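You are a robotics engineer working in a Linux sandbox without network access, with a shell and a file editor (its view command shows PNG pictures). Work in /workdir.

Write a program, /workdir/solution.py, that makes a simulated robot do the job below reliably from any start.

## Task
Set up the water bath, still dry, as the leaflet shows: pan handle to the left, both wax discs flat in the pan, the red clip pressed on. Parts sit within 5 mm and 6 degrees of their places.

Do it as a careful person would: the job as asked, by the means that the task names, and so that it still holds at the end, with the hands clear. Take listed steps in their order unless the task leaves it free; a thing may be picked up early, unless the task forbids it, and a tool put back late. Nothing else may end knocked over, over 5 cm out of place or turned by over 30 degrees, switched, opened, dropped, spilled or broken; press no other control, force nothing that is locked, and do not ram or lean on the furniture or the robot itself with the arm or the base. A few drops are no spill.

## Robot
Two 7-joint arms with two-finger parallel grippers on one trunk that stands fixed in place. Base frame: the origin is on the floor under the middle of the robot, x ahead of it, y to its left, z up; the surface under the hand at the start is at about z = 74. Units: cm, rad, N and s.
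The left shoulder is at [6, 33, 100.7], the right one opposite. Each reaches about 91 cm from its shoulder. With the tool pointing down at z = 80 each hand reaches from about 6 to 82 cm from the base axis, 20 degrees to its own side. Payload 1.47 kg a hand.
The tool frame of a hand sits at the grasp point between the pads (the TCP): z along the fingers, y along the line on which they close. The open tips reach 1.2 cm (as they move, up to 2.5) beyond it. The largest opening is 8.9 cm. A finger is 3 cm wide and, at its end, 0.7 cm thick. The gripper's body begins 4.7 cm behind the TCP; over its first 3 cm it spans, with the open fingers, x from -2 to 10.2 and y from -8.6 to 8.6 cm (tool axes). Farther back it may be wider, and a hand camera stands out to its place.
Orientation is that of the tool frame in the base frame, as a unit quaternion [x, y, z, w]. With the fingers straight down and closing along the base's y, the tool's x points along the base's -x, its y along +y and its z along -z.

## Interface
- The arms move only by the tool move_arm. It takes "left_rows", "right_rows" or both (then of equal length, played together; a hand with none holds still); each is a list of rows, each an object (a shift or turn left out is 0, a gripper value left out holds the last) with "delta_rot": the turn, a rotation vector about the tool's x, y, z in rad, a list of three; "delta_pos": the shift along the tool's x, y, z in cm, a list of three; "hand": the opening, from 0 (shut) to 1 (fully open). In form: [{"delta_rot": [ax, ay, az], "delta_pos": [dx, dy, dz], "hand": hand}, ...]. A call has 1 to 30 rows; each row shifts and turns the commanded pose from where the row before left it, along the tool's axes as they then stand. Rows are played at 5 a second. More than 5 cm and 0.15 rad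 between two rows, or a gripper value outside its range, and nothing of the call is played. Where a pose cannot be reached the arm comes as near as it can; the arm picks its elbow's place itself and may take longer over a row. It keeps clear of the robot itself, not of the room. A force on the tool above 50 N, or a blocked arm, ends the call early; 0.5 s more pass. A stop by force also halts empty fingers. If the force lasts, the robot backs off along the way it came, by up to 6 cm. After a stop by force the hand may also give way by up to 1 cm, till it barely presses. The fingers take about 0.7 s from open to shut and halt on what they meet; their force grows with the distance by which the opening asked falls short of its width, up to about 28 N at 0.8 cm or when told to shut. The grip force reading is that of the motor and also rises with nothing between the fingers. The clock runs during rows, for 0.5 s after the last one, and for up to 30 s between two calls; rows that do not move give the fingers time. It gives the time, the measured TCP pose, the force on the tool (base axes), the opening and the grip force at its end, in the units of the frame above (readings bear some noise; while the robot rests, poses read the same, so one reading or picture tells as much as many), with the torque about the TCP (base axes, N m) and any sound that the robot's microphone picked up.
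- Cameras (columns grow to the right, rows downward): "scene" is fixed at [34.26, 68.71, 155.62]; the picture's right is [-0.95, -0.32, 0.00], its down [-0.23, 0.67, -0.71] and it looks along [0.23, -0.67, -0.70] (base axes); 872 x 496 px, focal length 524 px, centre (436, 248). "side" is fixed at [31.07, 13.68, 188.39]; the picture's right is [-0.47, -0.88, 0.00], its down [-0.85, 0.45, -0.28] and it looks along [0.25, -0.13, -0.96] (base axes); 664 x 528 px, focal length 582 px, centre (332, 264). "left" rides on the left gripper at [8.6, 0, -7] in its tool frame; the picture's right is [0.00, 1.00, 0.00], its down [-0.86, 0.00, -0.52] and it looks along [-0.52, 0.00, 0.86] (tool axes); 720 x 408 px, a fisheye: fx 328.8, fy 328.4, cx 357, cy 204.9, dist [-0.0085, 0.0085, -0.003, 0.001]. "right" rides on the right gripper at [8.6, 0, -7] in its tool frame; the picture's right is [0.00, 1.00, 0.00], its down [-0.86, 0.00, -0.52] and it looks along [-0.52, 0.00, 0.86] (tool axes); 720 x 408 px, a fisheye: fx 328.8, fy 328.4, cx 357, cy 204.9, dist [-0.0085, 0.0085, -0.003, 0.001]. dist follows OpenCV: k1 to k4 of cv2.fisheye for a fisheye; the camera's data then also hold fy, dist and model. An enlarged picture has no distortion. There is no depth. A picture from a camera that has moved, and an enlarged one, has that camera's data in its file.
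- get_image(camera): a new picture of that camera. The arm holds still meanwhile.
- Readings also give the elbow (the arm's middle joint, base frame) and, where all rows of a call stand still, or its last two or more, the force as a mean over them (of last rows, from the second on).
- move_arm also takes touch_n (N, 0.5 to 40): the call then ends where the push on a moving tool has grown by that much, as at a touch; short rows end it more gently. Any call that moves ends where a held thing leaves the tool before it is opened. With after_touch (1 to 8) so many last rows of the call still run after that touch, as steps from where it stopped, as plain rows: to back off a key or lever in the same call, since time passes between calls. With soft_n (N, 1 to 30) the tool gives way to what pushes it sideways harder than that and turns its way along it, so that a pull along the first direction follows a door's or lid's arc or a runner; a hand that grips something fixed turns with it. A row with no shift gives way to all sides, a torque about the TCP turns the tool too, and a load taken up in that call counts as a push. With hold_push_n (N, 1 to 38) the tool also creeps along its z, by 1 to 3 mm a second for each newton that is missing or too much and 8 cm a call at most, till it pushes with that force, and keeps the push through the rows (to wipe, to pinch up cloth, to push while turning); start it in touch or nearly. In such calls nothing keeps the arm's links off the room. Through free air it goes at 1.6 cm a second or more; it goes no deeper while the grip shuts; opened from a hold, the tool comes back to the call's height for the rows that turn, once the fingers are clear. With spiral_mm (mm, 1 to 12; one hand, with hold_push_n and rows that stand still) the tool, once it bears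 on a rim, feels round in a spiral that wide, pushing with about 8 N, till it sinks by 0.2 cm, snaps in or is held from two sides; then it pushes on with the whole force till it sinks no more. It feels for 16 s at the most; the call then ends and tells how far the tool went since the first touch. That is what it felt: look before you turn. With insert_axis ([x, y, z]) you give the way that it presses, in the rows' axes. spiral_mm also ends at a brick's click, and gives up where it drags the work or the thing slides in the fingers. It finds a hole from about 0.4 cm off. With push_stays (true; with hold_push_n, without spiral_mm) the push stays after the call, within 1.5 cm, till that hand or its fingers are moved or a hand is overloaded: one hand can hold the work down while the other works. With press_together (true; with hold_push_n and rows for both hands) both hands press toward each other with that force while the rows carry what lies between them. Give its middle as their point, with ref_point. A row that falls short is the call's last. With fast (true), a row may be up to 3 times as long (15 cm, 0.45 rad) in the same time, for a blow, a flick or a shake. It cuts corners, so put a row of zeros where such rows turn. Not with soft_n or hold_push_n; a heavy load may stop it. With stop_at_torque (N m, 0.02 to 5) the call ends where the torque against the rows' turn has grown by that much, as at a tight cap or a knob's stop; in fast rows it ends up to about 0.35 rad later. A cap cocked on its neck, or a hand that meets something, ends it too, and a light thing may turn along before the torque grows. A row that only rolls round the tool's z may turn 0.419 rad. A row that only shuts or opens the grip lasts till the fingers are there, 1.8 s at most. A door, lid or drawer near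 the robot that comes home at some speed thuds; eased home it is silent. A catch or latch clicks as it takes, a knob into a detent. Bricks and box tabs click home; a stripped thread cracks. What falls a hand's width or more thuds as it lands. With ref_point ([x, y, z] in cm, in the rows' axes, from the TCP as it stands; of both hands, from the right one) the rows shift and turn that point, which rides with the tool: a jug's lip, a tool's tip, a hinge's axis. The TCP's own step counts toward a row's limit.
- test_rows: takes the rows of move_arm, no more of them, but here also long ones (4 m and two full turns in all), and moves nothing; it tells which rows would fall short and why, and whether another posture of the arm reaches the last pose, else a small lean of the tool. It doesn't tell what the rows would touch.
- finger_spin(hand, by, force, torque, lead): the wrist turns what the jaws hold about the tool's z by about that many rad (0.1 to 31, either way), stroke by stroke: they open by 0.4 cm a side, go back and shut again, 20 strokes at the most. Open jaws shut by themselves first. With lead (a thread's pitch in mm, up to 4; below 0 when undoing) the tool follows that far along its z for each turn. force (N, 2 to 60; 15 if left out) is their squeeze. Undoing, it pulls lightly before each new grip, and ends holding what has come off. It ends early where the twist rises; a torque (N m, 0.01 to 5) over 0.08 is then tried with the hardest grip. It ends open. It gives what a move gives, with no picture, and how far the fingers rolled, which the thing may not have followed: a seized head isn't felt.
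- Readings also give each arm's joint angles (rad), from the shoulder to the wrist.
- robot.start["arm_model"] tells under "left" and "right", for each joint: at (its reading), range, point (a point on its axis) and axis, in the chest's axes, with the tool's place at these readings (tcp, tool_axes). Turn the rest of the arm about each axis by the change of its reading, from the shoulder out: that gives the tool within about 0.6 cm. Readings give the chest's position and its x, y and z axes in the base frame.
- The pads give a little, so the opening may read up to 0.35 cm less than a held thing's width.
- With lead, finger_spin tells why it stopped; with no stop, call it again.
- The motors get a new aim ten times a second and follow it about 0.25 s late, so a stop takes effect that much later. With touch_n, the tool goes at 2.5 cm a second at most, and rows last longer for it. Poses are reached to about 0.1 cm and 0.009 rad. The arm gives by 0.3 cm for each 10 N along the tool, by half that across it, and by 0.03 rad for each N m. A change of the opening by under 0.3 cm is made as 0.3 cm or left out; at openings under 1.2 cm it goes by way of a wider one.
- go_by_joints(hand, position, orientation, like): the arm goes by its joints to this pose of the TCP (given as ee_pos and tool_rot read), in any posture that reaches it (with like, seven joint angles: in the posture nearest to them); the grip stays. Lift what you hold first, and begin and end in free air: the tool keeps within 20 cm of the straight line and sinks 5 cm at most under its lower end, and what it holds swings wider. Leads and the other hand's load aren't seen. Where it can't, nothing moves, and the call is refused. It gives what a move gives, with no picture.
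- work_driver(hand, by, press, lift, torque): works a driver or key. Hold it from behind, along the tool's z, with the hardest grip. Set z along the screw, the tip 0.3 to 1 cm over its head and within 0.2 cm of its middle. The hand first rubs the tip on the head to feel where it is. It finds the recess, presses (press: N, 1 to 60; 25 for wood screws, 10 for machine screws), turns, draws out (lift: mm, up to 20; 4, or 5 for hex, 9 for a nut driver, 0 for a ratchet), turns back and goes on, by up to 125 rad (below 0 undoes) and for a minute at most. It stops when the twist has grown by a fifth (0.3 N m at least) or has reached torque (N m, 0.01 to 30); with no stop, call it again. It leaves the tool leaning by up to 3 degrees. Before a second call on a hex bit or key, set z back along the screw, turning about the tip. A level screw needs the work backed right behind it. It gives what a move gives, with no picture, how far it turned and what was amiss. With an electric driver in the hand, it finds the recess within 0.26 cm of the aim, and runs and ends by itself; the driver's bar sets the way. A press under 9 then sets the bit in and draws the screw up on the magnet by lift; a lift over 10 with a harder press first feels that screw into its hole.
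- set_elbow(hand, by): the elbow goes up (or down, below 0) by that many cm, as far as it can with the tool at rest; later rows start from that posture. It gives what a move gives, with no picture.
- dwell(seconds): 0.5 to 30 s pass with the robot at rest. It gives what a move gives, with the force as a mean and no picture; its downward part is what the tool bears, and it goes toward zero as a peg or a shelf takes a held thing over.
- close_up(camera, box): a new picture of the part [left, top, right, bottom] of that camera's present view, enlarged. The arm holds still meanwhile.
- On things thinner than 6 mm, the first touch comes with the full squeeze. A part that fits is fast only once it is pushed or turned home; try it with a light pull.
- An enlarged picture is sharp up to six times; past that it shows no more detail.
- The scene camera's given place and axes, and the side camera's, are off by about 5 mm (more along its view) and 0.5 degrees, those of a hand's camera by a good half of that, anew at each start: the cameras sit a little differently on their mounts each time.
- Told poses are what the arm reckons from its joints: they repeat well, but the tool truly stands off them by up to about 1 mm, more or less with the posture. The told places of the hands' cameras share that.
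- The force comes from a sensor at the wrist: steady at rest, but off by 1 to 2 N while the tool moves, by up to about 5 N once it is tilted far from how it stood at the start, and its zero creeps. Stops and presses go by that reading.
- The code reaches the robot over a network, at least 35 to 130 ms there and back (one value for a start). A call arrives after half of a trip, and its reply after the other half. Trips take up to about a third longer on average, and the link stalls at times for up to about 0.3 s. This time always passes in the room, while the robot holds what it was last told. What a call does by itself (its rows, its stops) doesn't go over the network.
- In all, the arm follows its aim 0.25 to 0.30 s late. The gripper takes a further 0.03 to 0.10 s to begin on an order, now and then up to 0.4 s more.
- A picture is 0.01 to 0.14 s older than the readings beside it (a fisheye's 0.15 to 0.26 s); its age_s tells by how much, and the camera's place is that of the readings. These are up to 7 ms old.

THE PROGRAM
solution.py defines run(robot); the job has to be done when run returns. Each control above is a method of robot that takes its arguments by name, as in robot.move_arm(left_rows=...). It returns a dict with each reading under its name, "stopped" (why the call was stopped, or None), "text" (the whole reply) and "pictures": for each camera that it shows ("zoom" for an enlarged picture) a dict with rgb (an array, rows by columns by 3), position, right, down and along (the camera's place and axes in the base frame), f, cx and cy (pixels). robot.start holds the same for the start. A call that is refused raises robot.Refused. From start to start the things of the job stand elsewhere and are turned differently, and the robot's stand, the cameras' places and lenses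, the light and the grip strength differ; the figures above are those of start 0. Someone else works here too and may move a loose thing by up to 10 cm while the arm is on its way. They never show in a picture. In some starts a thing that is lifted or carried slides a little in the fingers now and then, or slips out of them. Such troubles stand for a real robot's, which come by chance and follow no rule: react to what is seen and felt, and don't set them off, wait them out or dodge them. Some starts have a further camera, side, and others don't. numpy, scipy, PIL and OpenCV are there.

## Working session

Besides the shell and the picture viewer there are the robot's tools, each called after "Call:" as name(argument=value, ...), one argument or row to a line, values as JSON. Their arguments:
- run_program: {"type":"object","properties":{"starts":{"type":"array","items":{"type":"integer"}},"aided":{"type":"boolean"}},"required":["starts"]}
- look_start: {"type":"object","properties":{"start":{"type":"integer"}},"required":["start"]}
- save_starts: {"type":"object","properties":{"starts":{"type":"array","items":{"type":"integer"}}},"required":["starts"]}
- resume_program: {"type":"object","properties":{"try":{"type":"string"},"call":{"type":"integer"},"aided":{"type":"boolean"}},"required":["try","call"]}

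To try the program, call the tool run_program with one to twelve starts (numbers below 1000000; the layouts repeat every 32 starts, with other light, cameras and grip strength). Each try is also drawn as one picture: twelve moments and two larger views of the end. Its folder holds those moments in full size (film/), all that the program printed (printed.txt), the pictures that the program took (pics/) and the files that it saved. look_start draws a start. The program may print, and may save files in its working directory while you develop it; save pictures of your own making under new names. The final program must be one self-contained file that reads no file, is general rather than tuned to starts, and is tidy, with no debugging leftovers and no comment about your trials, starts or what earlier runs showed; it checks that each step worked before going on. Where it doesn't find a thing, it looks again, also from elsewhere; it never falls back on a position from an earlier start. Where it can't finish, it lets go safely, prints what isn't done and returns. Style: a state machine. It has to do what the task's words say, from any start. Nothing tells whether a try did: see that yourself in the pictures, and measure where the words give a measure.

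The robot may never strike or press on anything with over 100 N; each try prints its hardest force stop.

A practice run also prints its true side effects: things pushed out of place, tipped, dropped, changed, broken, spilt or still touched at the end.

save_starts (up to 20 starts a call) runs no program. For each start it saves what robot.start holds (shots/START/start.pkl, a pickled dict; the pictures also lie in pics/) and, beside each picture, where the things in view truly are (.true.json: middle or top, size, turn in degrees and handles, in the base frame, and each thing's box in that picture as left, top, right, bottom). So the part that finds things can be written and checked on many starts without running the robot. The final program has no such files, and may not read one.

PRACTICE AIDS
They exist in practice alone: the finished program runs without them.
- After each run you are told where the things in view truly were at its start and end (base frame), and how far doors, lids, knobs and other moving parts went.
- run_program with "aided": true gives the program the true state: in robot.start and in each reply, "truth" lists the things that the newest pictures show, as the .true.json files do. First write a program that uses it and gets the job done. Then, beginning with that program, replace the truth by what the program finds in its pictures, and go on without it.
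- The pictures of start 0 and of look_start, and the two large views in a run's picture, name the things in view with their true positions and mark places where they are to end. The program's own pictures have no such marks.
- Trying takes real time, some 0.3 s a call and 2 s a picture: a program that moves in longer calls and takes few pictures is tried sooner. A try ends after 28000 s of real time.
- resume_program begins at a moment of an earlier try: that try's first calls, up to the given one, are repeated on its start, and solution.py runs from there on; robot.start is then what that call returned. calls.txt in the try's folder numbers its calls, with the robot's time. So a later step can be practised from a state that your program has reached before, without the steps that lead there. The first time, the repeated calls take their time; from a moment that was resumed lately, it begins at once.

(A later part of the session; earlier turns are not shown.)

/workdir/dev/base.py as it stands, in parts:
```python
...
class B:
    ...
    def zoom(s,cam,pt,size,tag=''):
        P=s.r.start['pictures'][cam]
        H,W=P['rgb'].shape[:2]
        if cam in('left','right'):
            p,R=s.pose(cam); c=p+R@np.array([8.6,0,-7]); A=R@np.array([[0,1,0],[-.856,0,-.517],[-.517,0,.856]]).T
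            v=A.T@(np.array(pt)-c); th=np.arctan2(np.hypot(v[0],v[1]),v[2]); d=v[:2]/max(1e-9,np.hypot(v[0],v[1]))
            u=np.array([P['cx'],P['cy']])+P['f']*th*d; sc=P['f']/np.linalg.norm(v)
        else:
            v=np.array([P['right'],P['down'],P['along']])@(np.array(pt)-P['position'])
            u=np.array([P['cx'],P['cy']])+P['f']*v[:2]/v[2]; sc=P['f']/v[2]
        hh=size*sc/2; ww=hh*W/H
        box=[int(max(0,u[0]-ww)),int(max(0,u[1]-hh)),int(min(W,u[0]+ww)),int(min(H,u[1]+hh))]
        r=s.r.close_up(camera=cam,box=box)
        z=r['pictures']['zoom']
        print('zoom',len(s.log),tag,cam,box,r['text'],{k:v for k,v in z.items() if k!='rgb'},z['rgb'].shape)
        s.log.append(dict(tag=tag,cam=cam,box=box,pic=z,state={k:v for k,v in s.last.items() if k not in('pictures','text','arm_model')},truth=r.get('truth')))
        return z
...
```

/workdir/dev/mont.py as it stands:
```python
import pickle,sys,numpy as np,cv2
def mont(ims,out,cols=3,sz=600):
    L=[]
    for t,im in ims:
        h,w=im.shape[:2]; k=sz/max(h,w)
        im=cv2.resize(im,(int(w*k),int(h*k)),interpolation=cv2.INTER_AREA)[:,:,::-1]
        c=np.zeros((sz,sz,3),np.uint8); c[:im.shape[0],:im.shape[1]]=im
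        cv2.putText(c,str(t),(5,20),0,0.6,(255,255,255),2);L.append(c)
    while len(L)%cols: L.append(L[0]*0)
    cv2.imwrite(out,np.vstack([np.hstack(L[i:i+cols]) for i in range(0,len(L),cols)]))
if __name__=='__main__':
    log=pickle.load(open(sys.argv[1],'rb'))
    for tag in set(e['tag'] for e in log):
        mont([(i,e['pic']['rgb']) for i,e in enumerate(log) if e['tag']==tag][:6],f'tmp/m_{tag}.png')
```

View /workdir/tmp/a.png

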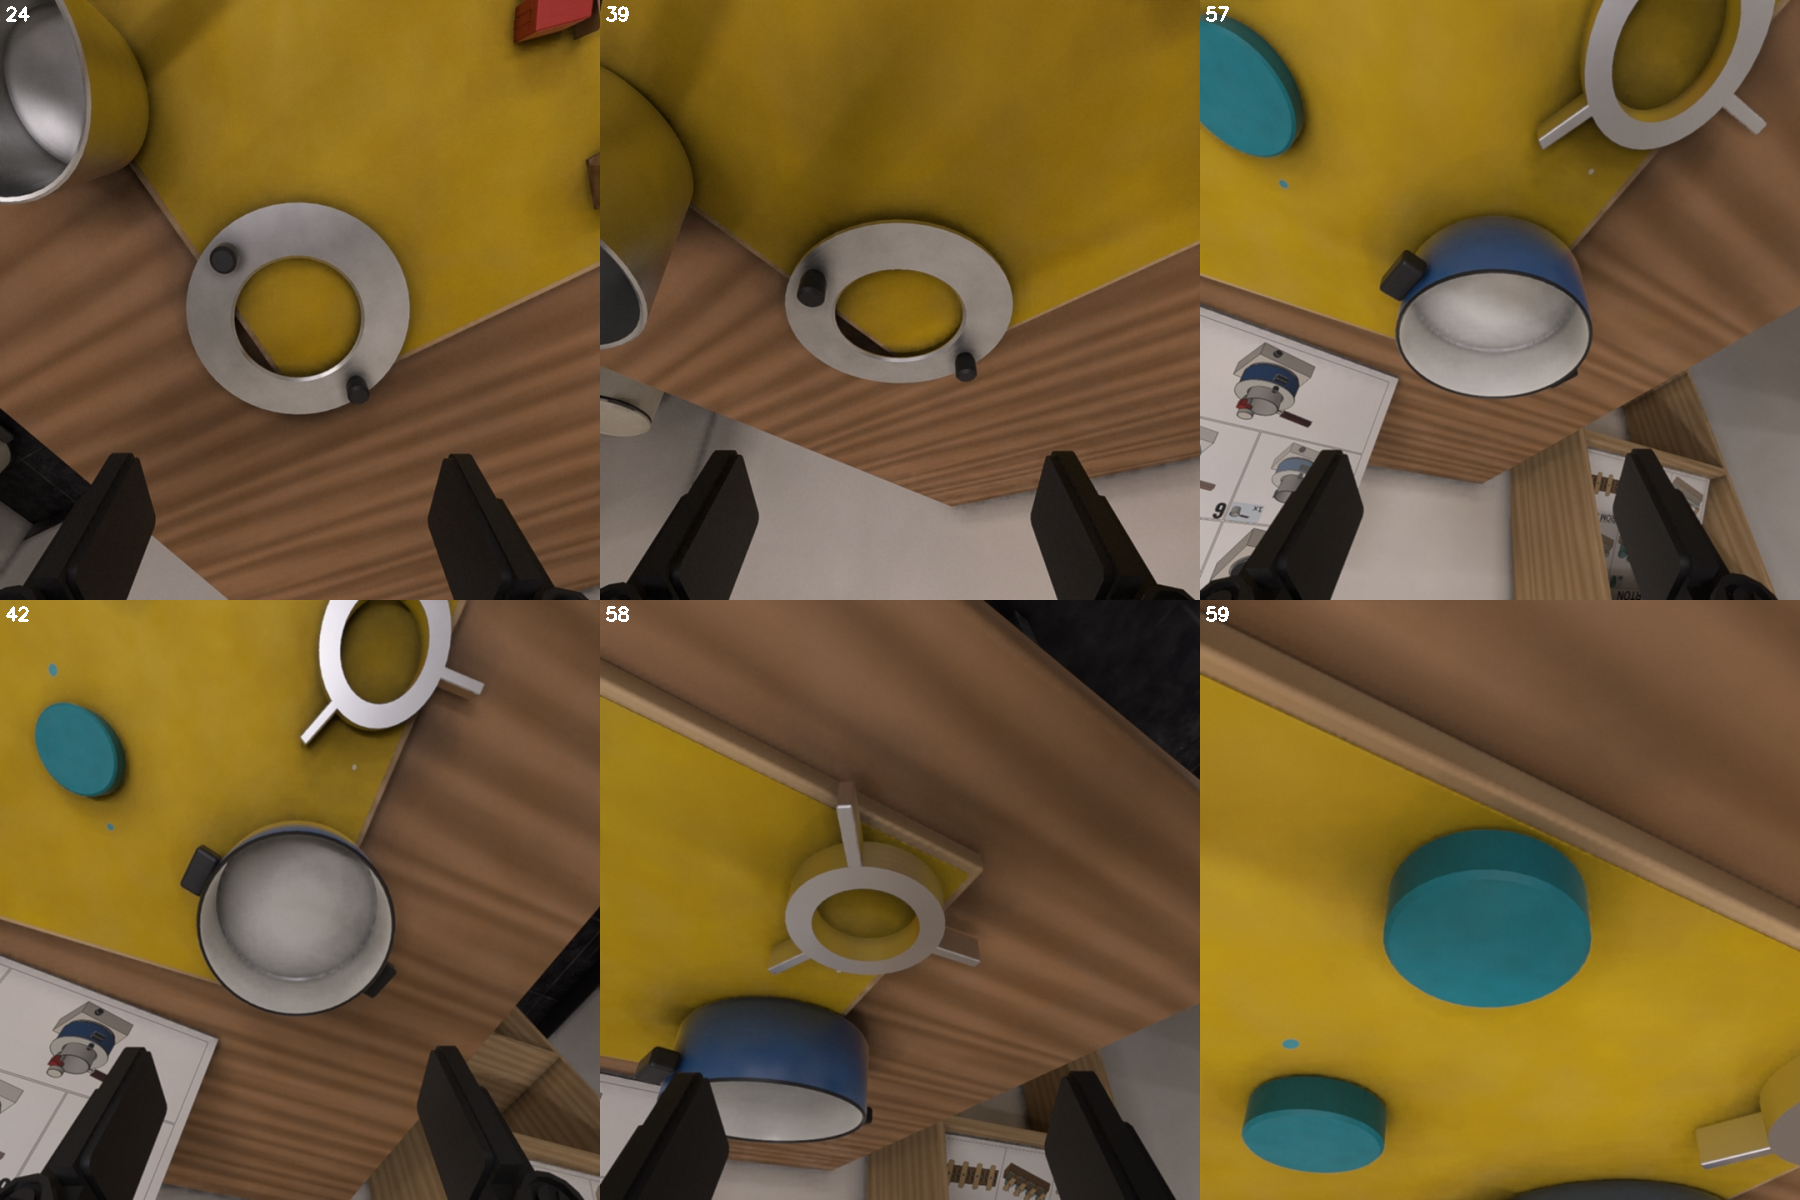

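```bash
cd /workdir; mkdir -p src; cat > src/00_head.py <<'EOF'
"""Set up the water bath as its leaflet shows it.

The parts are found by fitting edge models to close-ups of the hand cameras.  Grasps and
places are chosen against a collision and reach model, and a state machine puts the parts
on in the leaflet's order, checking each one.  Units: cm, N, rad.
"""
import itertools
from dataclasses import dataclass, field

import cv2
import numpy as np
from scipy import ndimage
from scipy.spatial import ConvexHull
from scipy.spatial.transform import Rotation

EOF
cat > src/10_geometry.py <<'EOF'

# ---------------------------------------------------------------------------------------------
# Poses and solids
# ---------------------------------------------------------------------------------------------

EX, EY, EZ = np.eye(3)
DEG = np.pi / 180


def unit(v):
    v = np.asarray(v, float)
    return v / np.maximum(np.linalg.norm(v, axis=-1, keepdims=True), 1e-12)


def wrap(angle, period=2 * np.pi):
    return (angle + period / 2) % period - period / 2


def turn(rotvec):
    return Rotation.from_rotvec(rotvec).as_matrix()


def rotvec(R):
    return Rotation.from_matrix(R).as_rotvec()


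def turn_onto(a, b):
    """The smallest rotation that takes direction a to direction b."""
    axis = np.cross(a, b)
    if np.linalg.norm(axis) < 1e-9:
        axis = np.cross(a, EX if abs(a[0]) < 0.9 else EY)
    return turn(unit(axis) * angle_between(a, b))


def angle_between(a, b):
    return np.arccos(np.clip(np.sum(unit(a) * unit(b), axis=-1), -1, 1))


def pose(p=(0, 0, 0), R=None):
    T = np.eye(4)
    T[:3, 3] = p
    if R is not None:
        T[:3, :3] = R
    return T


def inverse(T):
    return pose(-T[:3, :3].T @ T[:3, 3], T[:3, :3].T)


def apply(T, points):
    return np.asarray(points, float) @ T[:3, :3].T + T[:3, 3]


def shifted(T, shift):
    return pose(T[:3, 3] + shift, T[:3, :3])


def nudged(T, step, about):
    """T shifted by step[:3] and turned by step[3:] about a point."""
    R = turn(step[3:])
    return pose(about + step[:3] + R @ (T[:3, 3] - about), R @ T[:3, :3])


def heading(T):
    return np.arctan2(T[1, 0], T[0, 0])


def tilt(T):
    return angle_between(T[:3, 2], EZ)


def ring_points(count):
    a = np.arange(count) * 2 * np.pi / count
    return np.stack([np.cos(a), np.sin(a), 0 * a], axis=1)


def edge_rows(points, tangent, face_a, face_b, crease):
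    """Edge samples as rows: point, tangent, the normals of both faces, and whether the edge
    shows where it is no outline."""
    columns = [np.broadcast_to(c, np.shape(points)) for c in (points, tangent, face_a, face_b)]
    return np.hstack(columns + [np.full((len(points), 1), float(crease))])


def line_points(a, b, spacing):
    count = max(1, int(np.linalg.norm(b - a) / spacing + 0.37))
    return a + np.outer((np.arange(count) + 0.5) / count, b - a)


class Tube:
    """A hollow or full cylinder along z.  `rims` names the circles that show as edges: outer
    (o) or inner (i), top (t) or bottom (b)."""

    def __init__(self, inner, outer, z0, z1, at=(0, 0), rims="ot ob it ib", sides=True):
        self.inner, self.outer, self.z0, self.z1 = inner, outer, z0, z1
        self.at = np.array([at[0], at[1], 0.0])
        self.rims, self.sides = rims.split(), sides

    def edges(self, spacing):
        rows = []
        for rim in self.rims:
            radius, side = (self.outer, 1) if rim[0] == "o" else (self.inner, -1)
            z, face = (self.z1, EZ) if rim[1] == "t" else (self.z0, -EZ)
            if radius > 0:
                out = ring_points(max(12, int(2 * np.pi * radius / spacing + 0.37)))
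                rows.append(edge_rows(self.at + radius * out + z * EZ, np.cross(EZ, out),
                                      face, side * out, True))
        if self.sides:
            half = turn(EZ * np.pi / 64)
            for out in ring_points(64):
                foot = self.at + self.outer * out
                line = line_points(foot + self.z0 * EZ, foot + self.z1 * EZ, spacing)
                rows.append(edge_rows(line, EZ, half @ out, half.T @ out, False))
        return rows

    def distance(self, points):
        r = np.hypot(points[..., 0] - self.at[0], points[..., 1] - self.at[1])
        dr = np.maximum(r - self.outer, self.inner - r) if self.inner else r - self.outer
        dz = np.maximum(points[..., 2] - self.z1, self.z0 - points[..., 2])
        return np.hypot(np.maximum(dr, 0), np.maximum(dz, 0)) + np.minimum(np.maximum(dr, dz), 0)

    def blocks(self, points, eye, grow):
        """Which of the lines from the points to the eye pass through the solid."""
        start, way = points - self.at, eye - points
        dz = np.where(np.abs(way[:, 2]) < 1e-9, 1e-9, way[:, 2])
        ta, tb = (self.z0 - grow - start[:, 2]) / dz, (self.z1 + grow - start[:, 2]) / dz
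        a = np.sum(way[:, :2] ** 2, axis=1) + 1e-12
        mid = -np.sum(way[:, :2] * start[:, :2], axis=1) / a
        miss = np.sum((start[:, :2] + mid[:, None] * way[:, :2]) ** 2, axis=1)
        half = np.sqrt(np.maximum((self.outer + grow) ** 2 - miss, 0) / a)
        near = np.maximum(np.maximum(np.minimum(ta, tb), mid - half), 0)
        far = np.minimum(np.minimum(np.maximum(ta, tb), mid + half), 1)
        if not self.inner:
            return near < far
        half = np.sqrt(np.maximum((self.inner - grow) ** 2 - miss, 0) / a)
        return (near < far) & ((near < mid - half) | (far > mid + half))

    def skin(self, spacing):
        levels = np.linspace(self.z0, self.z1, int((self.z1 - self.z0) / spacing) + 2)
        radii = np.linspace(self.inner, self.outer, int((self.outer - self.inner) / spacing) + 2)
        circles = [(self.outer, z) for z in levels]
        circles += [(r, z) for r in radii[:-1] for z in (self.z0, self.z1)]
        return np.vstack([self.at + r * ring_points(int(2 * np.pi * r / spacing) + 4) + z * EZ
                          for r, z in circles])


class Hull:
    """The convex hull of some corners.  `shows` is "all", "outline" or "none"."""

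    def __init__(self, corners, shows="all"):
        self.hull = ConvexHull(np.asarray(corners, float))
        self.planes = np.unique(np.round(self.hull.equations, 6), axis=0)
        self.shows = shows

    def _lines(self):
        hull = self.hull
        for i, (triangle, neighbours) in enumerate(zip(hull.simplices, hull.neighbors)):
            for k, j in enumerate(neighbours):
                na, nb = hull.equations[i, :3], hull.equations[j, :3]
                if i < j and na @ nb < 0.9999:
                    ends = sorted(np.delete(triangle, k))
                    yield ends, na, nb

    def edges(self, spacing):
        rows = []
        if self.shows != "none":
            for ends, na, nb in sorted(self._lines(), key=lambda line: line[0]):
                a, b = self.hull.points[ends]
                if np.linalg.norm(b - a) > spacing / 2:
                    rows.append(edge_rows(line_points(a, b, spacing), unit(b - a), na, nb,
                                          self.shows == "all" and na @ nb < 0.6))
        return rows

    def distance(self, points):
        return np.max(points @ self.planes[:, :3].T + self.planes[:, 3], axis=-1)

    def blocks(self, points, eye, grow):
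        height = points @ self.planes[:, :3].T + self.planes[:, 3] - grow
        rate = (eye - points) @ self.planes[:, :3].T
        t = -height / np.where(np.abs(rate) < 1e-9, 1e-9, rate)
        leaving = rate > -1e-9
        near = np.maximum(np.where(leaving, 0, t).max(axis=1), 0)
        far = np.minimum(np.where(leaving, t, 1).min(axis=1), 1)
        return near < far

    def skin(self, spacing):
        points = [self.hull.points[self.hull.vertices]]
        points += [line_points(*self.hull.points[ends], spacing) for ends, _, _ in self._lines()]
        for a, b, c in self.hull.points[self.hull.simplices]:
            n = int(np.sqrt(np.linalg.norm(np.cross(b - a, c - a))) / spacing) + 1
            points += [[a + (b - a) * i / n + (c - a) * j / n]
                       for i in range(1, n) for j in range(1, n - i + 1)]
        return np.vstack(points)


def box_corners(x, y, z):
    return np.array(list(itertools.product(x, y, z)), float)


def box(x, y, z, shows="all", bevel=0.0, yaw=0.0):
    """A box between pairs of limits, its edges cut back by `bevel`, turned about z."""
    if bevel:
        limits = np.sort([x, y, z], axis=1)
        inset = limits + [bevel, -bevel]
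        corners = np.vstack([box_corners(*[limits[k] if k == axis else inset[k] for k in range(3)])
                             for axis in range(3)])
    else:
        corners = box_corners(x, y, z)
    return Hull(corners @ turn(EZ * yaw).T, shows)


def prism(outline, z0, z1, shows="all"):
    return Hull([(x, y, z) for x, y in outline for z in (z0, z1)], shows)


def both(value):
    return -value, value


class Shape:
    """A rigid thing: solids in its own frame, with samples of its edges and of its skin."""

    def __init__(self, solids, spacing=0.4, marks=()):
        self.solids = solids
        rows = [r for solid in list(solids) + list(marks) for r in solid.edges(spacing)]
        self.edges = np.vstack(rows) if rows else np.zeros((0, 13))
        self._skin = None
        outline = np.vstack([solid.skin(4.0) for solid in solids])
        self.centre = (outline.min(axis=0) + outline.max(axis=0)) / 2
        self.radius = np.linalg.norm(outline - self.centre, axis=1).max() * 1.05

    @property
    def skin(self):
        if self._skin is None:
            spacing = np.clip(self.radius / 7, 0.5, 1.2)
            self._skin = np.vstack([solid.skin(spacing) for solid in self.solids])
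        return self._skin

    def distance(self, points):
        return np.min([solid.distance(points) for solid in self.solids], axis=0)

    def blocks(self, points, eye, grow):
        way = eye - points
        along = np.clip(np.sum((self.centre - points) * way, axis=1) / np.sum(way ** 2, axis=1), 0, 1)
        near = np.linalg.norm(points + along[:, None] * way - self.centre, axis=1) < self.radius + grow
        hidden = np.zeros(len(points), bool)
        if near.any():
            hidden[near] = np.any([s.blocks(points[near], eye, grow) for s in self.solids], axis=0)
        return hidden

EOF
cat > src/30_edges.py <<'EOF'

# ---------------------------------------------------------------------------------------------
# Fitting shapes to pictures
# ---------------------------------------------------------------------------------------------

class View:
    """An undistorted picture, the pose of its camera and what is known to stand in its way."""

    def __init__(self, picture, camera, covers=()):
        self.f, self.centre = picture["f"], np.array([picture["cx"], picture["cy"]])
        self.camera, self.covers = camera, list(covers)
        self.rgb = picture["rgb"]
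        self.size = np.array(self.rgb.shape[1::-1])
        smooth = cv2.GaussianBlur(self.rgb.astype(np.float32), (0, 0), 0.8)
        self.tone = np.log(smooth + 25)

    @property
    def eye(self):
        return self.camera[:3, 3]

    def project(self, points):
        """Pixels and depths of points of the base frame."""
        local = (points - self.eye) @ self.camera[:3, :3]
        depth = np.maximum(local[..., 2], 1e-3)
        return self.centre + self.f * local[..., :2] / depth[..., None], depth

    def rays(self, pixels):
        flat = (np.asarray(pixels, float) - self.centre) / self.f
        local = np.concatenate([flat, np.ones(flat.shape[:-1] + (1,))], axis=-1)
        return unit(local @ self.camera[:3, :3].T)

    def on_level(self, pixels, z):
        rays = self.rays(pixels)
        return self.eye + rays * ((z - self.eye[2]) / np.minimum(rays[..., 2:], -1e-3))

    def holds(self, pixels, border=3):
        return np.all((pixels > border) & (pixels < self.size - 1 - border), axis=-1)

    def sees(self, points, others=()):
        """Which points lie in the picture with nothing in front of them."""
        seen = self.holds(self.project(points)[0])
        for shape, T in itertools.chain(self.covers, others):
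            back = inverse(T)
            seen[seen] = ~shape.blocks(apply(back, points[seen]), apply(back, self.eye), 0.05)
        return seen


def sample(image, pixels):
    pixels = pixels.astype(np.float32)
    return cv2.remap(image, pixels[..., 0], pixels[..., 1], cv2.INTER_LINEAR,
                     borderMode=cv2.BORDER_REPLICATE)


def visible_edges(shape, T, view, others=()):
    """Indices of the edge samples of a shape at pose T that show in a view."""
    edges, eye = shape.edges, apply(inverse(T), view.eye)
    sight = unit(eye - edges[:, :3])
    front_a = np.sum(sight * edges[:, 6:9], axis=1) > 0
    front_b = np.sum(sight * edges[:, 9:12], axis=1) > 0
    end_on = np.abs(np.sum(sight * edges[:, 3:6], axis=1)) > 0.97
    shows = ((front_a != front_b) | (front_a & (edges[:, 12] > 0))) & ~end_on
    index = np.flatnonzero(shows)
    index = index[~shape.blocks(edges[index, :3], eye, -0.02)]
    return index[view.sees(apply(T, edges[index, :3]), others)]


def project_edges(edges, T, view):
    """Points, pixels, the edges' normals in the picture, and depths."""
    points = apply(T, edges[:, :3])
    pixels, depth = view.project(points)
    ahead = view.project(points + 0.01 * edges[:, 3:6] @ T[:3, :3].T)[0]
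    along = unit(ahead - pixels)
    return points, pixels, along[:, ::-1] * [-1, 1], depth


def find_steps(view, pixels, normals, reach):
    """Steps of colour along each normal: their offsets in pixels and weights from 0 to 1."""
    offsets = np.arange(-reach - 2, reach + 3)
    along = normals[:, ::-1] * [1, -1]
    line = pixels[:, None] + offsets[None, :, None] * normals[:, None]
    profile = sum(sample(view.tone, line + k * along[:, None]) for k in (-3, -1.5, 0, 1.5, 3)) / 5
    slope = np.linalg.norm(profile[:, 2:] - profile[:, :-2], axis=2)
    before, here, after = slope[:, :-2], slope[:, 1:-1], slope[:, 2:]
    peak = (here > before) & (here >= after)
    where = offsets[2:-2] + 0.5 * (before - after) / np.minimum(before - 2 * here + after, -1e-6)
    weight = np.where(peak, here ** 2 / (here ** 2 + 0.09 ** 2), 0)
    return np.where(peak, where, 0), weight


def pixel_rates(view, points, normals, depth, about):
    """How far each edge moves along its normal for a shift and a turn about a point."""
    flat = (view.project(points)[0] - view.centre) / view.f
    local = np.column_stack([normals, -np.sum(normals * flat, axis=1)]) * (view.f / depth)[:, None]
    rate = local @ view.camera[:3, :3].T
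    return np.hstack([rate, np.cross(points - about, rate)])


def match(where, weight, shift, sigma):
    """For each sample, the miss to the steps near it and how much to trust that."""
    miss = where - shift[:, None]
    near = weight * np.exp(-0.5 * (miss / sigma[:, None]) ** 2)
    total = near.sum(axis=1)
    return (near * miss).sum(axis=1) / (total + 1e-9), total / (total + 0.15), near.max(axis=1)


@dataclass
class Fit:
    pose: np.ndarray
    score: float = 0.0
    count: int = 0
    scores: list = field(default_factory=list)
    spread: float = np.inf


def fit_shape(shape, start, views, others=(), blur=(0.4, 0.2, 0.1, 0.05, 0.03), hold=None):
    """Move a shape from `start` till its edges lie on those of the views.  `blur` lists the
    shrinking search widths in cm; `hold` is a 6 x 6 stiffness that ties the pose to `start`."""
    T = start
    about = apply(start, shape.centre)
    hold = np.diag([1, 1, 1, 5, 5, 5.0]) if hold is None else hold
    normal = hold
    for width in blur:
        batches = []
        for view in views:
            index = visible_edges(shape, T, view, others)
            if len(index) >= 5:
                points, pixels, normals, depth = project_edges(shape.edges[index], T, view)
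                sigma = np.maximum(width * view.f / depth, 0.9)
                steps = find_steps(view, pixels, normals, int(min(3 * sigma.max() + 1, 70)))
                batches.append((pixel_rates(view, points, normals, depth, about), sigma, *steps))
        if not batches:
            return Fit(T)
        moved = T @ inverse(start)
        gone = np.concatenate([apply(moved, about) - about, rotvec(moved[:3, :3])])
        step = np.zeros(6)
        for _ in range(7):
            normal, right = hold.astype(float), -hold @ (gone + step)
            for rates, sigma, where, weight in batches:
                miss, trust, _ = match(where, weight, rates @ step, sigma)
                weighted = rates.T * (0.25 * trust / sigma ** 2)
                normal, right = normal + weighted @ rates, right + weighted @ miss
            step = step + 1.4 * np.linalg.solve(normal, right)
        T = nudged(T, step, about)
    fit = rate_shape(shape, T, views, others)
    fit.spread = np.sqrt(np.linalg.eigvalsh(np.linalg.inv(normal)[:3, :3])[-1])
    return fit


def rate_shape(shape, T, views, others=(), width=0.04):
    """The share of a shape's visible edges that the views bear out."""
    fit, total = Fit(T), 0.0
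    for view in views:
        index = visible_edges(shape, T, view, others)
        if len(index) < 5:
            fit.scores.append(np.nan)
            continue
        _, pixels, normals, depth = project_edges(shape.edges[index], T, view)
        sigma = np.maximum(width * view.f / depth, 1.0)
        steps = find_steps(view, pixels, normals, int(min(3 * sigma.max() + 1, 70)))
        support = match(*steps, np.zeros(len(index)), sigma)[2]
        fit.scores.append(support.mean())
        fit.count += len(index)
        total += support.sum()
    fit.score = total / max(fit.count, 1)
    return fit

EOF
cat > dev/tools.py <<'EOF'
import sys,glob,pickle,os
def load(parts=None):
    src=''.join(open(f).read() for f in sorted(glob.glob('/workdir/src/*.py')) if parts is None or os.path.basename(f)[:2] in parts)
    return src
EOF
cat > dev/ortho.py <<'EOF'
import sys; sys.path.insert(0,'/workdir/dev')
from tools import *
exec(load(['00','10','30']))
def told(p):
    R=np.array([p['right'],p['down'],p['along']]).T
    u,_,vt=np.linalg.svd(R); return pose(p['position'],u@vt)
def ortho(v,T,half,res=720,grid=1.0):
    g=np.linspace(-half,half,res); X,Y=np.meshgrid(g,-g)
    P=apply(T,np.stack([X,Y,0*X],-1)); im=sample(v.rgb,v.project(P)[0]).copy()
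    im=np.clip(im*1.4,0,255).astype(np.uint8)
    for k in np.arange(-np.floor(half/grid),np.floor(half/grid)+1):
        c=int(round((k*grid+half)/(2*half)*(res-1)))
        col=(0,255,255) if k==0 else (255,255,255)
        ov=im.copy(); cv2.line(ov,(c,0),(c,res),col,1); cv2.line(ov,(0,c),(res,c),col,1); im=cv2.addWeighted(im,.7,ov,.3,0)
        cv2.putText(im,f'{k*grid:g}',(c+2,res-5),0,.4,(255,255,255),1);cv2.putText(im,f'{-k*grid:g}',(2,c-2),0,.4,(255,255,255),1)
    return im
def overlay(v,items,others=(),crop=True,out=600,pad=30):
    px=[]
    for sh,T in items:
        i=visible_edges(sh,T,v,others); px.append(project_edges(sh.edges[i],T,v)[1])
    px=np.vstack(px)
    lo,hi=(px.min(0)-pad,px.max(0)+pad) if crop and len(px) else (np.zeros(2),v.size)
    k=out/max(hi-lo); M=np.array([[k,0,-k*lo[0]],[0,k,-k*lo[1]]])
    im=cv2.warpAffine(v.rgb,M,(out,out),flags=cv2.INTER_CUBIC); im=np.clip(im*1.4,0,255).astype(np.uint8)
    for u in (px-lo)*k: cv2.circle(im,(int(u[0]*16),int(u[1]*16)),20,(0,255,0),-1,cv2.LINE_AA,4)
    return im
EOF
python3 - <<'EOF'
import sys; sys.path.insert(0,'dev')
from ortho import *
from mont import mont
log=pickle.load(open('runs/004_start0/log.pkl','rb'))
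V=lambda i:View(log[i]['pic'],told(log[i]['pic']))
P=lambda x,y,z,a:pose([x,y,z],turn(EZ*a*DEG))
mont([('clip',ortho(V(0),P(62.6,-22.7,77.5,-18),2.5,grid=.5)),('pan',ortho(V(25),P(53.5,-40.2,83.8,-83),11)),('collar',ortho(V(24),P(71.1,-41.2,76.4,-77),9)),
('pot',ortho(V(42),P(67.9,28,81.3,167),10)),('trivet',ortho(V(43),P(50.5,28.6,76.9,93),8)),('warmer',ortho(V(2),P(63,-7,81.1,-90),10))],'tmp/a.png')
EOF
```

```text
(no output)
```

View /workdir/tmp/a.png

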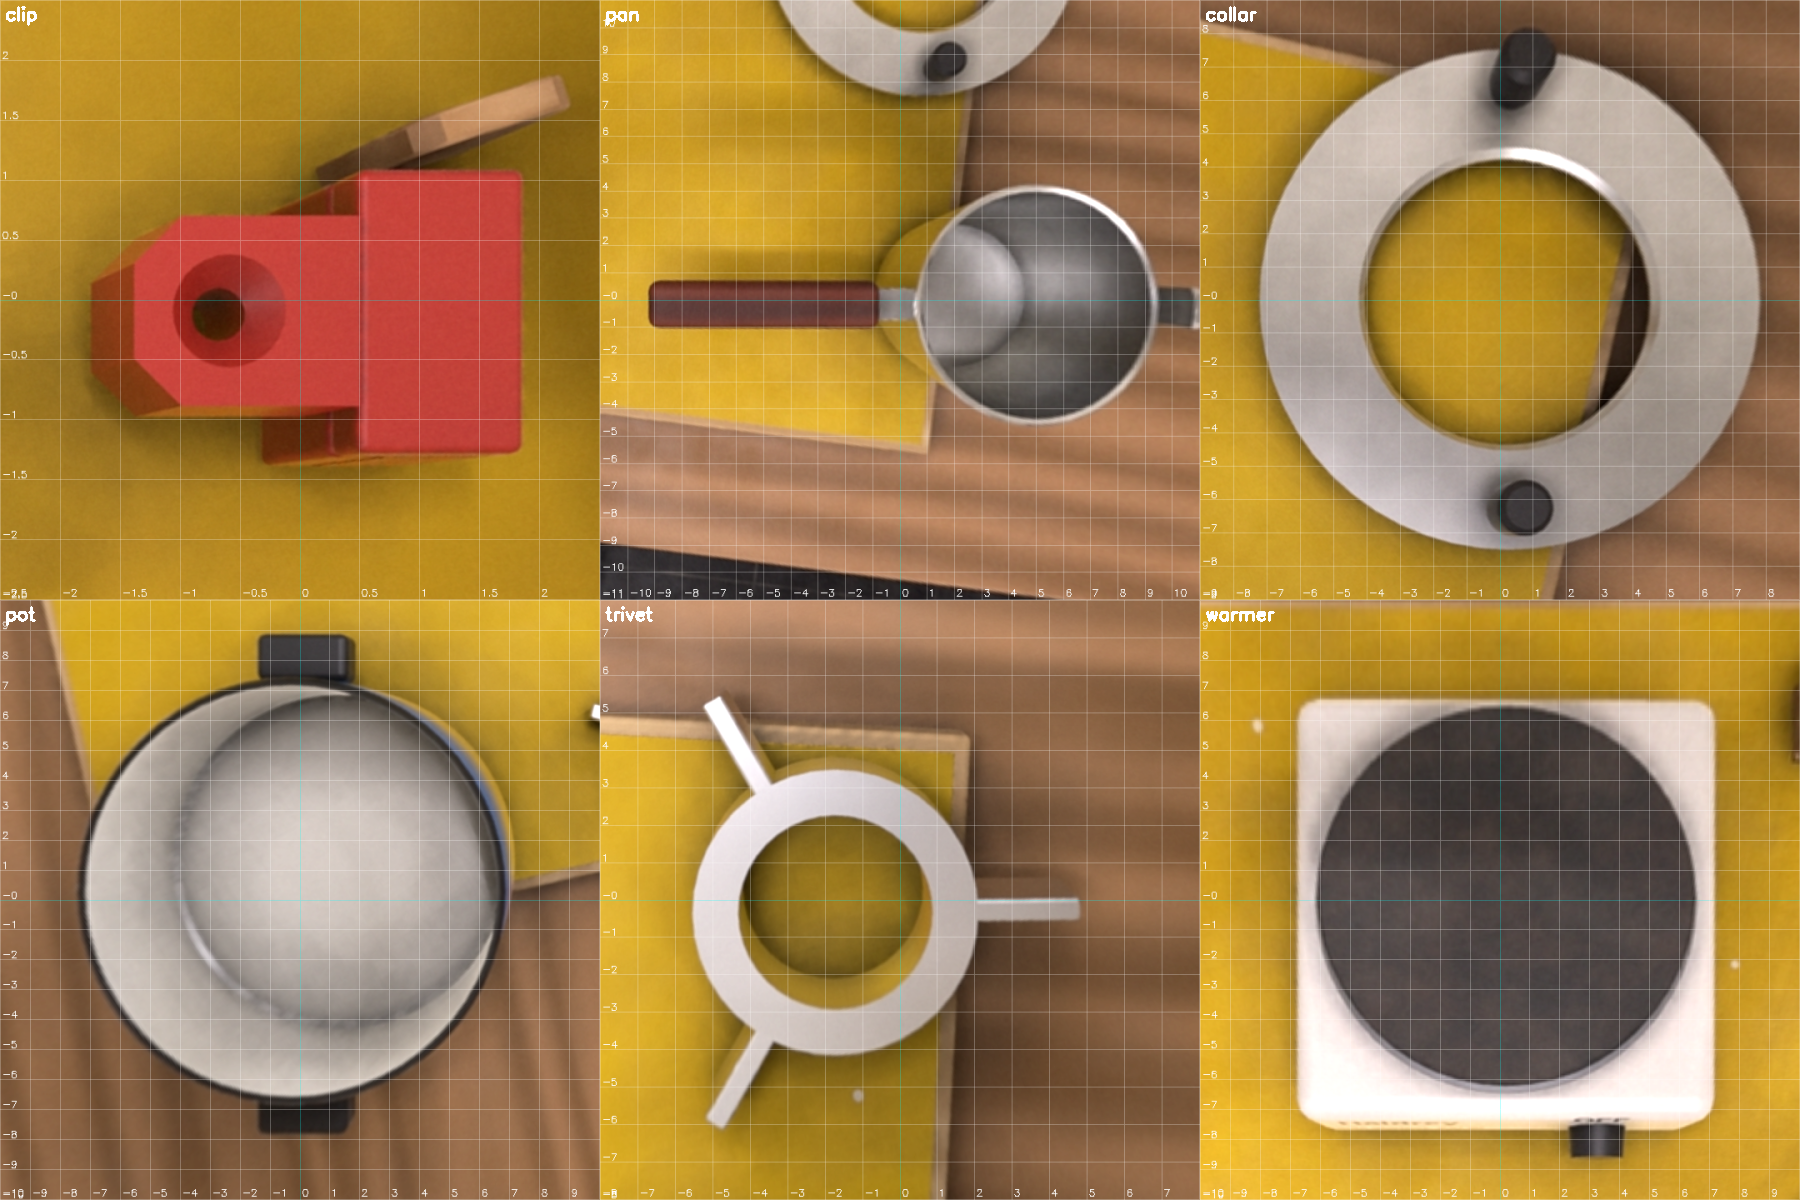

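```bash
cd /workdir; cat > dev/ba.py <<'EOF'
import sys; sys.path.insert(0,'/workdir/dev')
from ortho import *
from mont import mont
np.set_printoptions(precision=3,suppress=True,linewidth=170)
CAMR=np.array([[0,-.85587,-.51719],[1,0,0],[0,-.51719,.85587]]); CAMR=(lambda u,s,v:u@v)(*np.linalg.svd(CAMR))
MOUNT=pose([8.625,0,-7.09],CAMR)
def bundle(models,dims,poses,obs,fixed=(),blurs=(.4,.3,.2,.15,.1,.07,.05,.04,.03,.03,.03),cams=None,vs=(.04,.0015),pose_prior=None,dimsig=.3):
    """obs: list of (picture, camkey, [objects], covers)"""
    dn=[k for k in dims if k not in fixed]; on=list(poses); cn=sorted(set(o[1] for o in obs))
    cams=cams or {c:np.zeros(6) for c in cn}
    vd=np.zeros((len(obs),6)); duv=np.zeros(2); d0=dict(dims); p0={k:v.copy() for k,v in poses.items()}
    io={k:len(dn)+6*i for i,k in enumerate(on)}; ic={k:len(dn)+6*len(on)+6*i for i,k in enumerate(cn)}
    iv=len(dn)+6*len(on)+6*len(cn); N=iv+6*len(obs)+2
    views=[View(o[0],told(o[0]),o[3]) for o in obs]
    for width in blurs:
        for v,o,d in zip(views,obs,vd):
            s=cams[o[1]]+d; v.camera=told(o[0])@pose(s[:3],turn(s[3:])); v.centre=np.array([o[0]['cx'],o[0]['cy']])+duv
        shapes={k:models[k](dims) for k in on}; dd={}
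        for k in on:
            for j,n in enumerate(dn):
                if n.split('.')[0]==k.rstrip('0123456789'):
                    e=models[k]({**dims,n:dims[n]+1e-5}).edges
                    if e.shape==shapes[k].edges.shape:
                        dv=(e[:,:3]-shapes[k].edges[:,:3])/1e-5; dv[np.abs(dv).max(1)>30]=0; dd[k,j]=dv
        B=[]
        for i,(v,o) in enumerate(zip(views,obs)):
            for k in o[2]:
                T=poses[k]; idx=visible_edges(shapes[k],T,v,[(shapes[m],poses[m]) for m in on if m!=k and np.linalg.norm(poses[m][:3,3]-T[:3,3])<25])
                if len(idx)<5: continue
                P,px,nr,dep=project_edges(shapes[k].edges[idx],T,v); sig=np.maximum(width*v.f/dep,.8)
                wh,w=find_steps(v,px,nr,int(min(3*sig.max()+1,90)))
                J=np.zeros((len(idx),N)); r=pixel_rates(v,P,nr,dep,T[:3,3]); J[:,io[k]:io[k]+6]=r
                for (kk,j),dv in dd.items():
                    if kk==k: J[:,j]=np.sum(r[:,:3]*(dv[idx]@T[:3,:3].T),1)
                rc=-pixel_rates(v,P,nr,dep,v.eye); Rc=v.camera[:3,:3]; rc=np.hstack([rc[:,:3]@Rc,rc[:,3:]@Rc])
                J[:,ic[o[1]]:ic[o[1]]+6]=rc; J[:,iv+6*i:iv+6*i+6]=rc; J[:,-2:]=nr
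                c=np.flatnonzero(np.abs(J).sum(0)>0); B.append((c,J[:,c],sig,wh,w,i,k))
        H0=np.zeros(N); g=np.zeros(N)
        H0[:len(dn)]=1/dimsig**2; g[:len(dn)]=[dims[n]-d0[n] for n in dn]
        for k in on:
            H0[io[k]:io[k]+6]=1/np.array((pose_prior or {}).get(k,[.3,.3,.02,.001,.001,.05]))**2
            g[io[k]:io[k]+6]=np.r_[poses[k][:3,3]-p0[k][:3,3],rotvec(poses[k][:3,:3]@p0[k][:3,:3].T)]
        for k in cn: H0[ic[k]:ic[k]+6]=[1/.3**2]*3+[1/.006**2]*3; g[ic[k]:ic[k]+6]=cams[k]
        H0[iv:-2]=np.tile([1/vs[0]**2]*3+[1/vs[1]**2]*3,len(obs)); g[iv:-2]=vd.ravel(); H0[-2:]=1; g[-2:]=duv
        x=np.zeros(N)
        for it in range(8):
            H=np.diag(H0); b=-H0*(g+x)
            for c,J,sig,wh,w,i,k in B:
                m,t,_=match(wh,w,J@x[c],sig); W=J.T*(.25*t/sig**2); H[np.ix_(c,c)]+=W@J; b[c]+=W@m
            x+=1.3*np.linalg.solve(H,b)
        for j,n in enumerate(dn): dims[n]+=x[j]
        for k in on: poses[k]=nudged(poses[k],x[io[k]:io[k]+6],poses[k][:3,3])
        for k in cn: cams[k]=cams[k]+x[ic[k]:ic[k]+6]
        vd+=x[iv:-2].reshape(-1,6); duv+=x[-2:]
    sd=np.sqrt(np.diag(np.linalg.inv(H)))
    print(' '.join(f'{n}={dims[n]:.3f}({sd[j]:.3f})' for j,n in enumerate(dn)))
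    for k in on: print(k,poses[k][:3,3],round(heading(poses[k])/DEG,2),round(tilt(poses[k])/DEG,2),'score',round(np.mean([match(b[3],b[4],b[1]@x[b[0]],b[2])[2].mean() for b in B if b[6]==k]),2))
    for k in cn: print(k,cams[k][:3],cams[k][3:]/DEG,'sd',sd[ic[k]:ic[k]+3],sd[ic[k]+3:ic[k]+6]/DEG)
    print('duv',duv,'view rms',vd[:,:3].std(0),vd[:,3:].std(0)/DEG)
    return views,{k:models[k](dims) for k in on},cams,vd
EOF
cat > dev/models0.py <<'EOF'
def G(d,p):
    class O: pass
    o=O()
    for k,v in d.items():
        if k.startswith(p+'.'): setattr(o,k.split('.')[1],v)
    return o
def m_pot(d):
    g=G(d,'pot')
    return Shape([Tube(g.ri,g.ro,0,g.h,rims='ot it ob'),Tube(0,g.ri,0,.3,rims='',sides=False)]+[box(both(g.lw),(s*7.0,s*g.lr),(g.l0,g.l1),'outline',bevel=.15) for s in(1,-1)],.5)
def m_trivet(d):
    g=G(d,'trivet')
    return Shape([Tube(g.ri,g.ro,0,g.h)]+[box((3.5,g.lr),both(g.lw),(0,g.lh),yaw=k*120*DEG) for k in range(3)],.3)
def m_collar(d):
    g=G(d,'collar')
    return Shape([Tube(g.ri,g.ro,g.z0,g.z1,rims='ot ob it',sides=False)]+[Tube(0,g.kr,1.1,g.kh,at=(0,s*g.ky),rims='ot') for s in(1,-1)],.4,marks=[Tube(g.rb,5,g.zb,1.1,rims='ib',sides=False)])
def m_pan(d):
    g=G(d,'pan')
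    c=np.vstack([box_corners((g.t0,g.t1),both(g.tw),(g.tb,g.th-g.tc)),box_corners((g.t0,g.t1),both(g.tw-g.tc),(g.th,))])
    return Shape([Tube(g.ri,g.ro,0,g.h,rims='ot it ob ib'),Tube(0,4.1,0,.02,rims='',sides=False),Hull(c),box((g.h0,g.h1),both(g.hw),(g.hz0,g.hz1),'outline',bevel=.25),box((-6,-4.2),both(g.sw),(g.sz0,g.sz1))],.25)
def m_disc(d):
    g=G(d,'disc')
    return Shape([Tube(0,g.r,g.z0,g.h)],.3)
def m_clip(d):
    g=G(d,'clip')
    o=[(g.x0+.05,g.w),(g.x0+.05,-g.w),(g.e+g.c,-g.w),(g.e,-g.w+g.c),(g.e,g.w-g.c),(g.e+g.c,g.w)]
    return Shape([box((g.x0,g.x1),both(g.bw),(0,g.h)),prism(o,g.az0,g.az1)],.12,marks=[Tube(0,g.hr,1,g.az1,at=(g.hx,0),rims='ot',sides=False)])
def m_thermo(d):
    g=G(d,'thermo')
    tip=np.vstack([ring_points(16)*g.sr+EZ*g.tl,[[0,0,g.tip]]])
    return Shape([Tube(0,g.r,g.d0,g.d1),Tube(0,g.nr,g.n0,.02,rims=''),Tube(0,g.sr,g.tl,-.5,rims=''),Hull(tip,'outline')],.2)
def m_warmer(d):
    g=G(d,'warmer')
    return Shape([Tube(0,g.r,g.z0,g.h,rims='ot',sides=False),box(both(g.w),both(g.l),(g.b0,g.b1),'outline',bevel=.5),box((2.5,4.4),(-8.7,-7.5),(1.5,3.4),'none')],.5)
models=dict(pot=m_pot,trivet=m_trivet,collar=m_collar,pan=m_pan,disc=m_disc,clip=m_clip,thermo=m_thermo,warmer=m_warmer)
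D=dict(pot=dict(ri=7.0,ro=7.22,h=6,lw=1.7,lr=8.8,l0=3.7,l1=4.7),trivet=dict(ri=2.6,ro=3.8,h=1.6,lr=6.55,lw=.28,lh=1.6),
collar=dict(ri=4.55,ro=7.6,z0=.9,z1=1.15,kr=.8,kh=2.8,ky=6.1,rb=4.35,zb=.85),pan=dict(ri=4.1,ro=4.3,h=8.5,t0=4.35,t1=4.65,tw=.7,tb=7.0,th=10.2,tc=.2,h0=-14.6,h1=-6,hw=.87,hz0=7.1,hz1=8.4,sw=.6,sz0=7.6,sz1=7.9),
disc=dict(r=2.6,z0=0.05,h=1.55),clip=dict(x0=.3,x1=1.65,bw=1.2,h=2.2,w=.8,e=-1.6,c=.39,az0=1.2,az1=2.2,hr=.47,hx=-.8),
thermo=dict(r=1.9,d0=0,d1=1.2,nr=.42,n0=-.8,sr=.17,tl=-7.1,tip=-7.6),warmer=dict(r=6.4,z0=5.3,h=5.8,w=7.5,l=7.5,b0=.6,b1=4.8))
dims={f'{k}.{n}':v for k,dd in D.items() for n,v in dd.items()}
EOF
cat > dev/ba0.py <<'EOF'
from ba import *
exec(open('/workdir/dev/models0.py').read())
log=pickle.load(open('runs/004_start0/log.pkl','rb'))
P=lambda x,y,z,a,off=(0,0,0):pose([x,y,z],turn(EZ*a*DEG))@pose(off)
poses=dict(pot=P(67.9,28,75.3,167),trivet=P(50.5,28.6,75.3,93,(-1.4,0,0)),collar=P(71.1,-41.2,75.3,-77),pan=P(53.5,-40.2,75.3,-83,(4.95,0,0)),disc=P(49.2,10.5,75.3,0),clip=P(62.6,-22.7,75.3,-18),warmer=P(63,-7,75.3,-90),
 thermo=pose([54.1,-20.8,77.2],turn(EZ*(48-90)*DEG)@turn(EY*90*DEG))@pose([0,0,3.2]))
def fingers(T): return [(Shape([box(both(1.6),(s*4.3,s*7.5),(-8,1.3),'none') for s in(1,-1)]),T)]
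vis=dict(clip=['clip'],thermo=['thermo','clip'],warmer=['warmer'],block=[],pan=['pan','collar'],tab=['pan'],collar=['collar'],pot=['pot'],trivet=['trivet'],disc=['disc'])
obs=[(e['pic'],e['cam'],vis[e['tag']],fingers(told(e['pic'])@inverse(MOUNT))) for e in log]
pp={'thermo':[.3,.3,.02,.05,.05,.05]}
views,shapes,cams,vd=bundle(models,dims,poses,obs,fixed=list(dims),blurs=(.4,.3,.2,.15),pose_prior=pp)
views,shapes,cams,vd=bundle(models,dims,poses,obs,cams=cams,blurs=(.2,.15,.1,.07,.05,.04,.03,.03),fixed=['thermo.d0','clip.hx','warmer.z0'],pose_prior=pp)
pickle.dump((dims,poses,cams,vd,[v.camera for v in views]),open('tmp/ba0.pkl','wb'))
mont([(i,overlay(views[i],[(shapes[k],poses[k])])) for i,k in ((20,'clip'),(19,'thermo'),(37,'pan'),(39,'collar'),(57,'pot'),(8,'warmer'))],'tmp/a.png')
EOF
time python3 dev/ba0.py
```

```text
pot [67.882 27.963 75.269] 167.07 0.0 score 0.88
trivet [50.586 27.164 75.321] 93.56 0.0 score 0.87
collar [ 71.067 -41.238  75.267] -76.58 0.03 score 0.85
pan [ 54.106 -45.123  75.322] -82.88 0.01 score 0.72
disc [49.155 10.467 75.302] 0.03 0.0 score 0.92
clip [ 62.503 -22.69   75.299] -17.36 0.0 score 0.81
warmer [62.98  -7.026 75.316] -89.94 0.01 score 0.9
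thermo [ 56.434 -22.991  77.207] 146.22 90.97 score 0.87
left [ 0.308 -0.138 -0.252] [0.118 0.137 0.058] sd [0.073 0.062 0.028] [0.152 0.188 0.224]
right [ 0.158 -0.167 -0.348] [ 0.058 -0.026 -0.12 ] sd [0.03  0.029 0.023] [0.073 0.079 0.082]
duv [-0.37  -0.639] view rms [0.007 0.01  0.01 ] [0.022 0.013 0.013]
pot.ri=7.130(0.014) pot.ro=7.125(0.014) pot.h=5.683(0.037) pot.lw=1.522(0.016) pot.lr=8.707(0.023) pot.l0=3.625(0.065) pot.l1=5.093(0.050) trivet.ri=2.560(0.007) trivet.ro=3.815(0.010) trivet.h=1.550(0.012) trivet.lr=6.519(0.017) trivet.lw=0.289(0.003) trivet.lh=1.501(0.013) collar.ri=4.376(0.007) collar.ro=7.643(0.011) collar.z0=0.687(0.039) collar.z1=0.641(0.035) collar.kr=0.766(0.005) collar.kh=2.564(0.037) collar.ky=6.422(0.011) collar.rb=4.388(0.011) collar.zb=0.582(0.041) pan.ri=4.232(0.006) pan.ro=4.224(0.006) pan.h=8.125(0.020) pan.t0=4.507(0.011) pan.t1=4.493(0.010) pan.tw=0.684(0.007) pan.tb=7.891(0.030) pan.th=9.900(0.026) pan.tc=0.201(0.029) pan.h0=-14.515(0.022) pan.h1=-5.881(0.021) pan.hw=0.864(0.009) pan.hz0=6.929(0.034) pan.hz1=8.283(0.031) pan.sw=0.629(0.013) pan.sz0=7.745(0.052) pan.sz1=7.748(0.034) disc.r=2.589(0.010) disc.z0=0.156(0.067) disc.h=1.465(0.061) clip.x0=0.333(0.010) clip.x1=1.713(0.011) clip.bw=1.177(0.003) clip.h=2.126(0.013) clip.w=0.806(0.003) clip.e=-1.570(0.010) clip.c=0.406(0.008) clip.az0=0.972(0.015) clip.az1=2.157(0.013) clip.hr=0.123(0.006) thermo.r=1.889(0.005) thermo.d1=1.235(0.008) thermo.nr=0.497(0.010) thermo.n0=-0.800(0.300) thermo.sr=0.079(0.003) thermo.tl=-6.981(0.107) thermo.tip=-7.313(0.105) warmer.r=6.426(0.018) warmer.h=5.489(0.073) warmer.w=7.487(0.023) warmer.l=7.496(0.023) warmer.b0=0.301(0.159) warmer.b1=4.866(0.080)
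pot [67.867 27.954 75.268] 166.86 0.03 score 0.66
trivet [50.579 27.164 75.327] 93.49 0.03 score 0.84
collar [ 71.131 -41.252  75.261] -77.25 0.03 score 0.87
pan [ 54.071 -45.095  75.385] -83.0 0.07 score 0.7
disc [49.17  10.46  75.302] -0.09 0.01 score 0.9
clip [ 62.461 -22.682  75.303] -17.79 0.05 score 0.73
warmer [63.002 -7.044 75.314] -89.98 0.02 score 0.93
thermo [ 56.418 -22.989  77.182] -165.45 90.37 score 0.64
left [ 0.31  -0.31  -0.061] [-0.196  0.098  0.079] sd [0.042 0.034 0.049] [0.079 0.117 0.12 ]
right [ 0.179 -0.233 -0.309] [ 0.078 -0.081 -0.121] sd [0.02  0.021 0.036] [0.048 0.056 0.062]
duv [-0.472 -0.444] view rms [0.01  0.021 0.017] [0.04  0.018 0.018]
real	0m9.046s
user	0m9.861s
sys	0m0.774s
```

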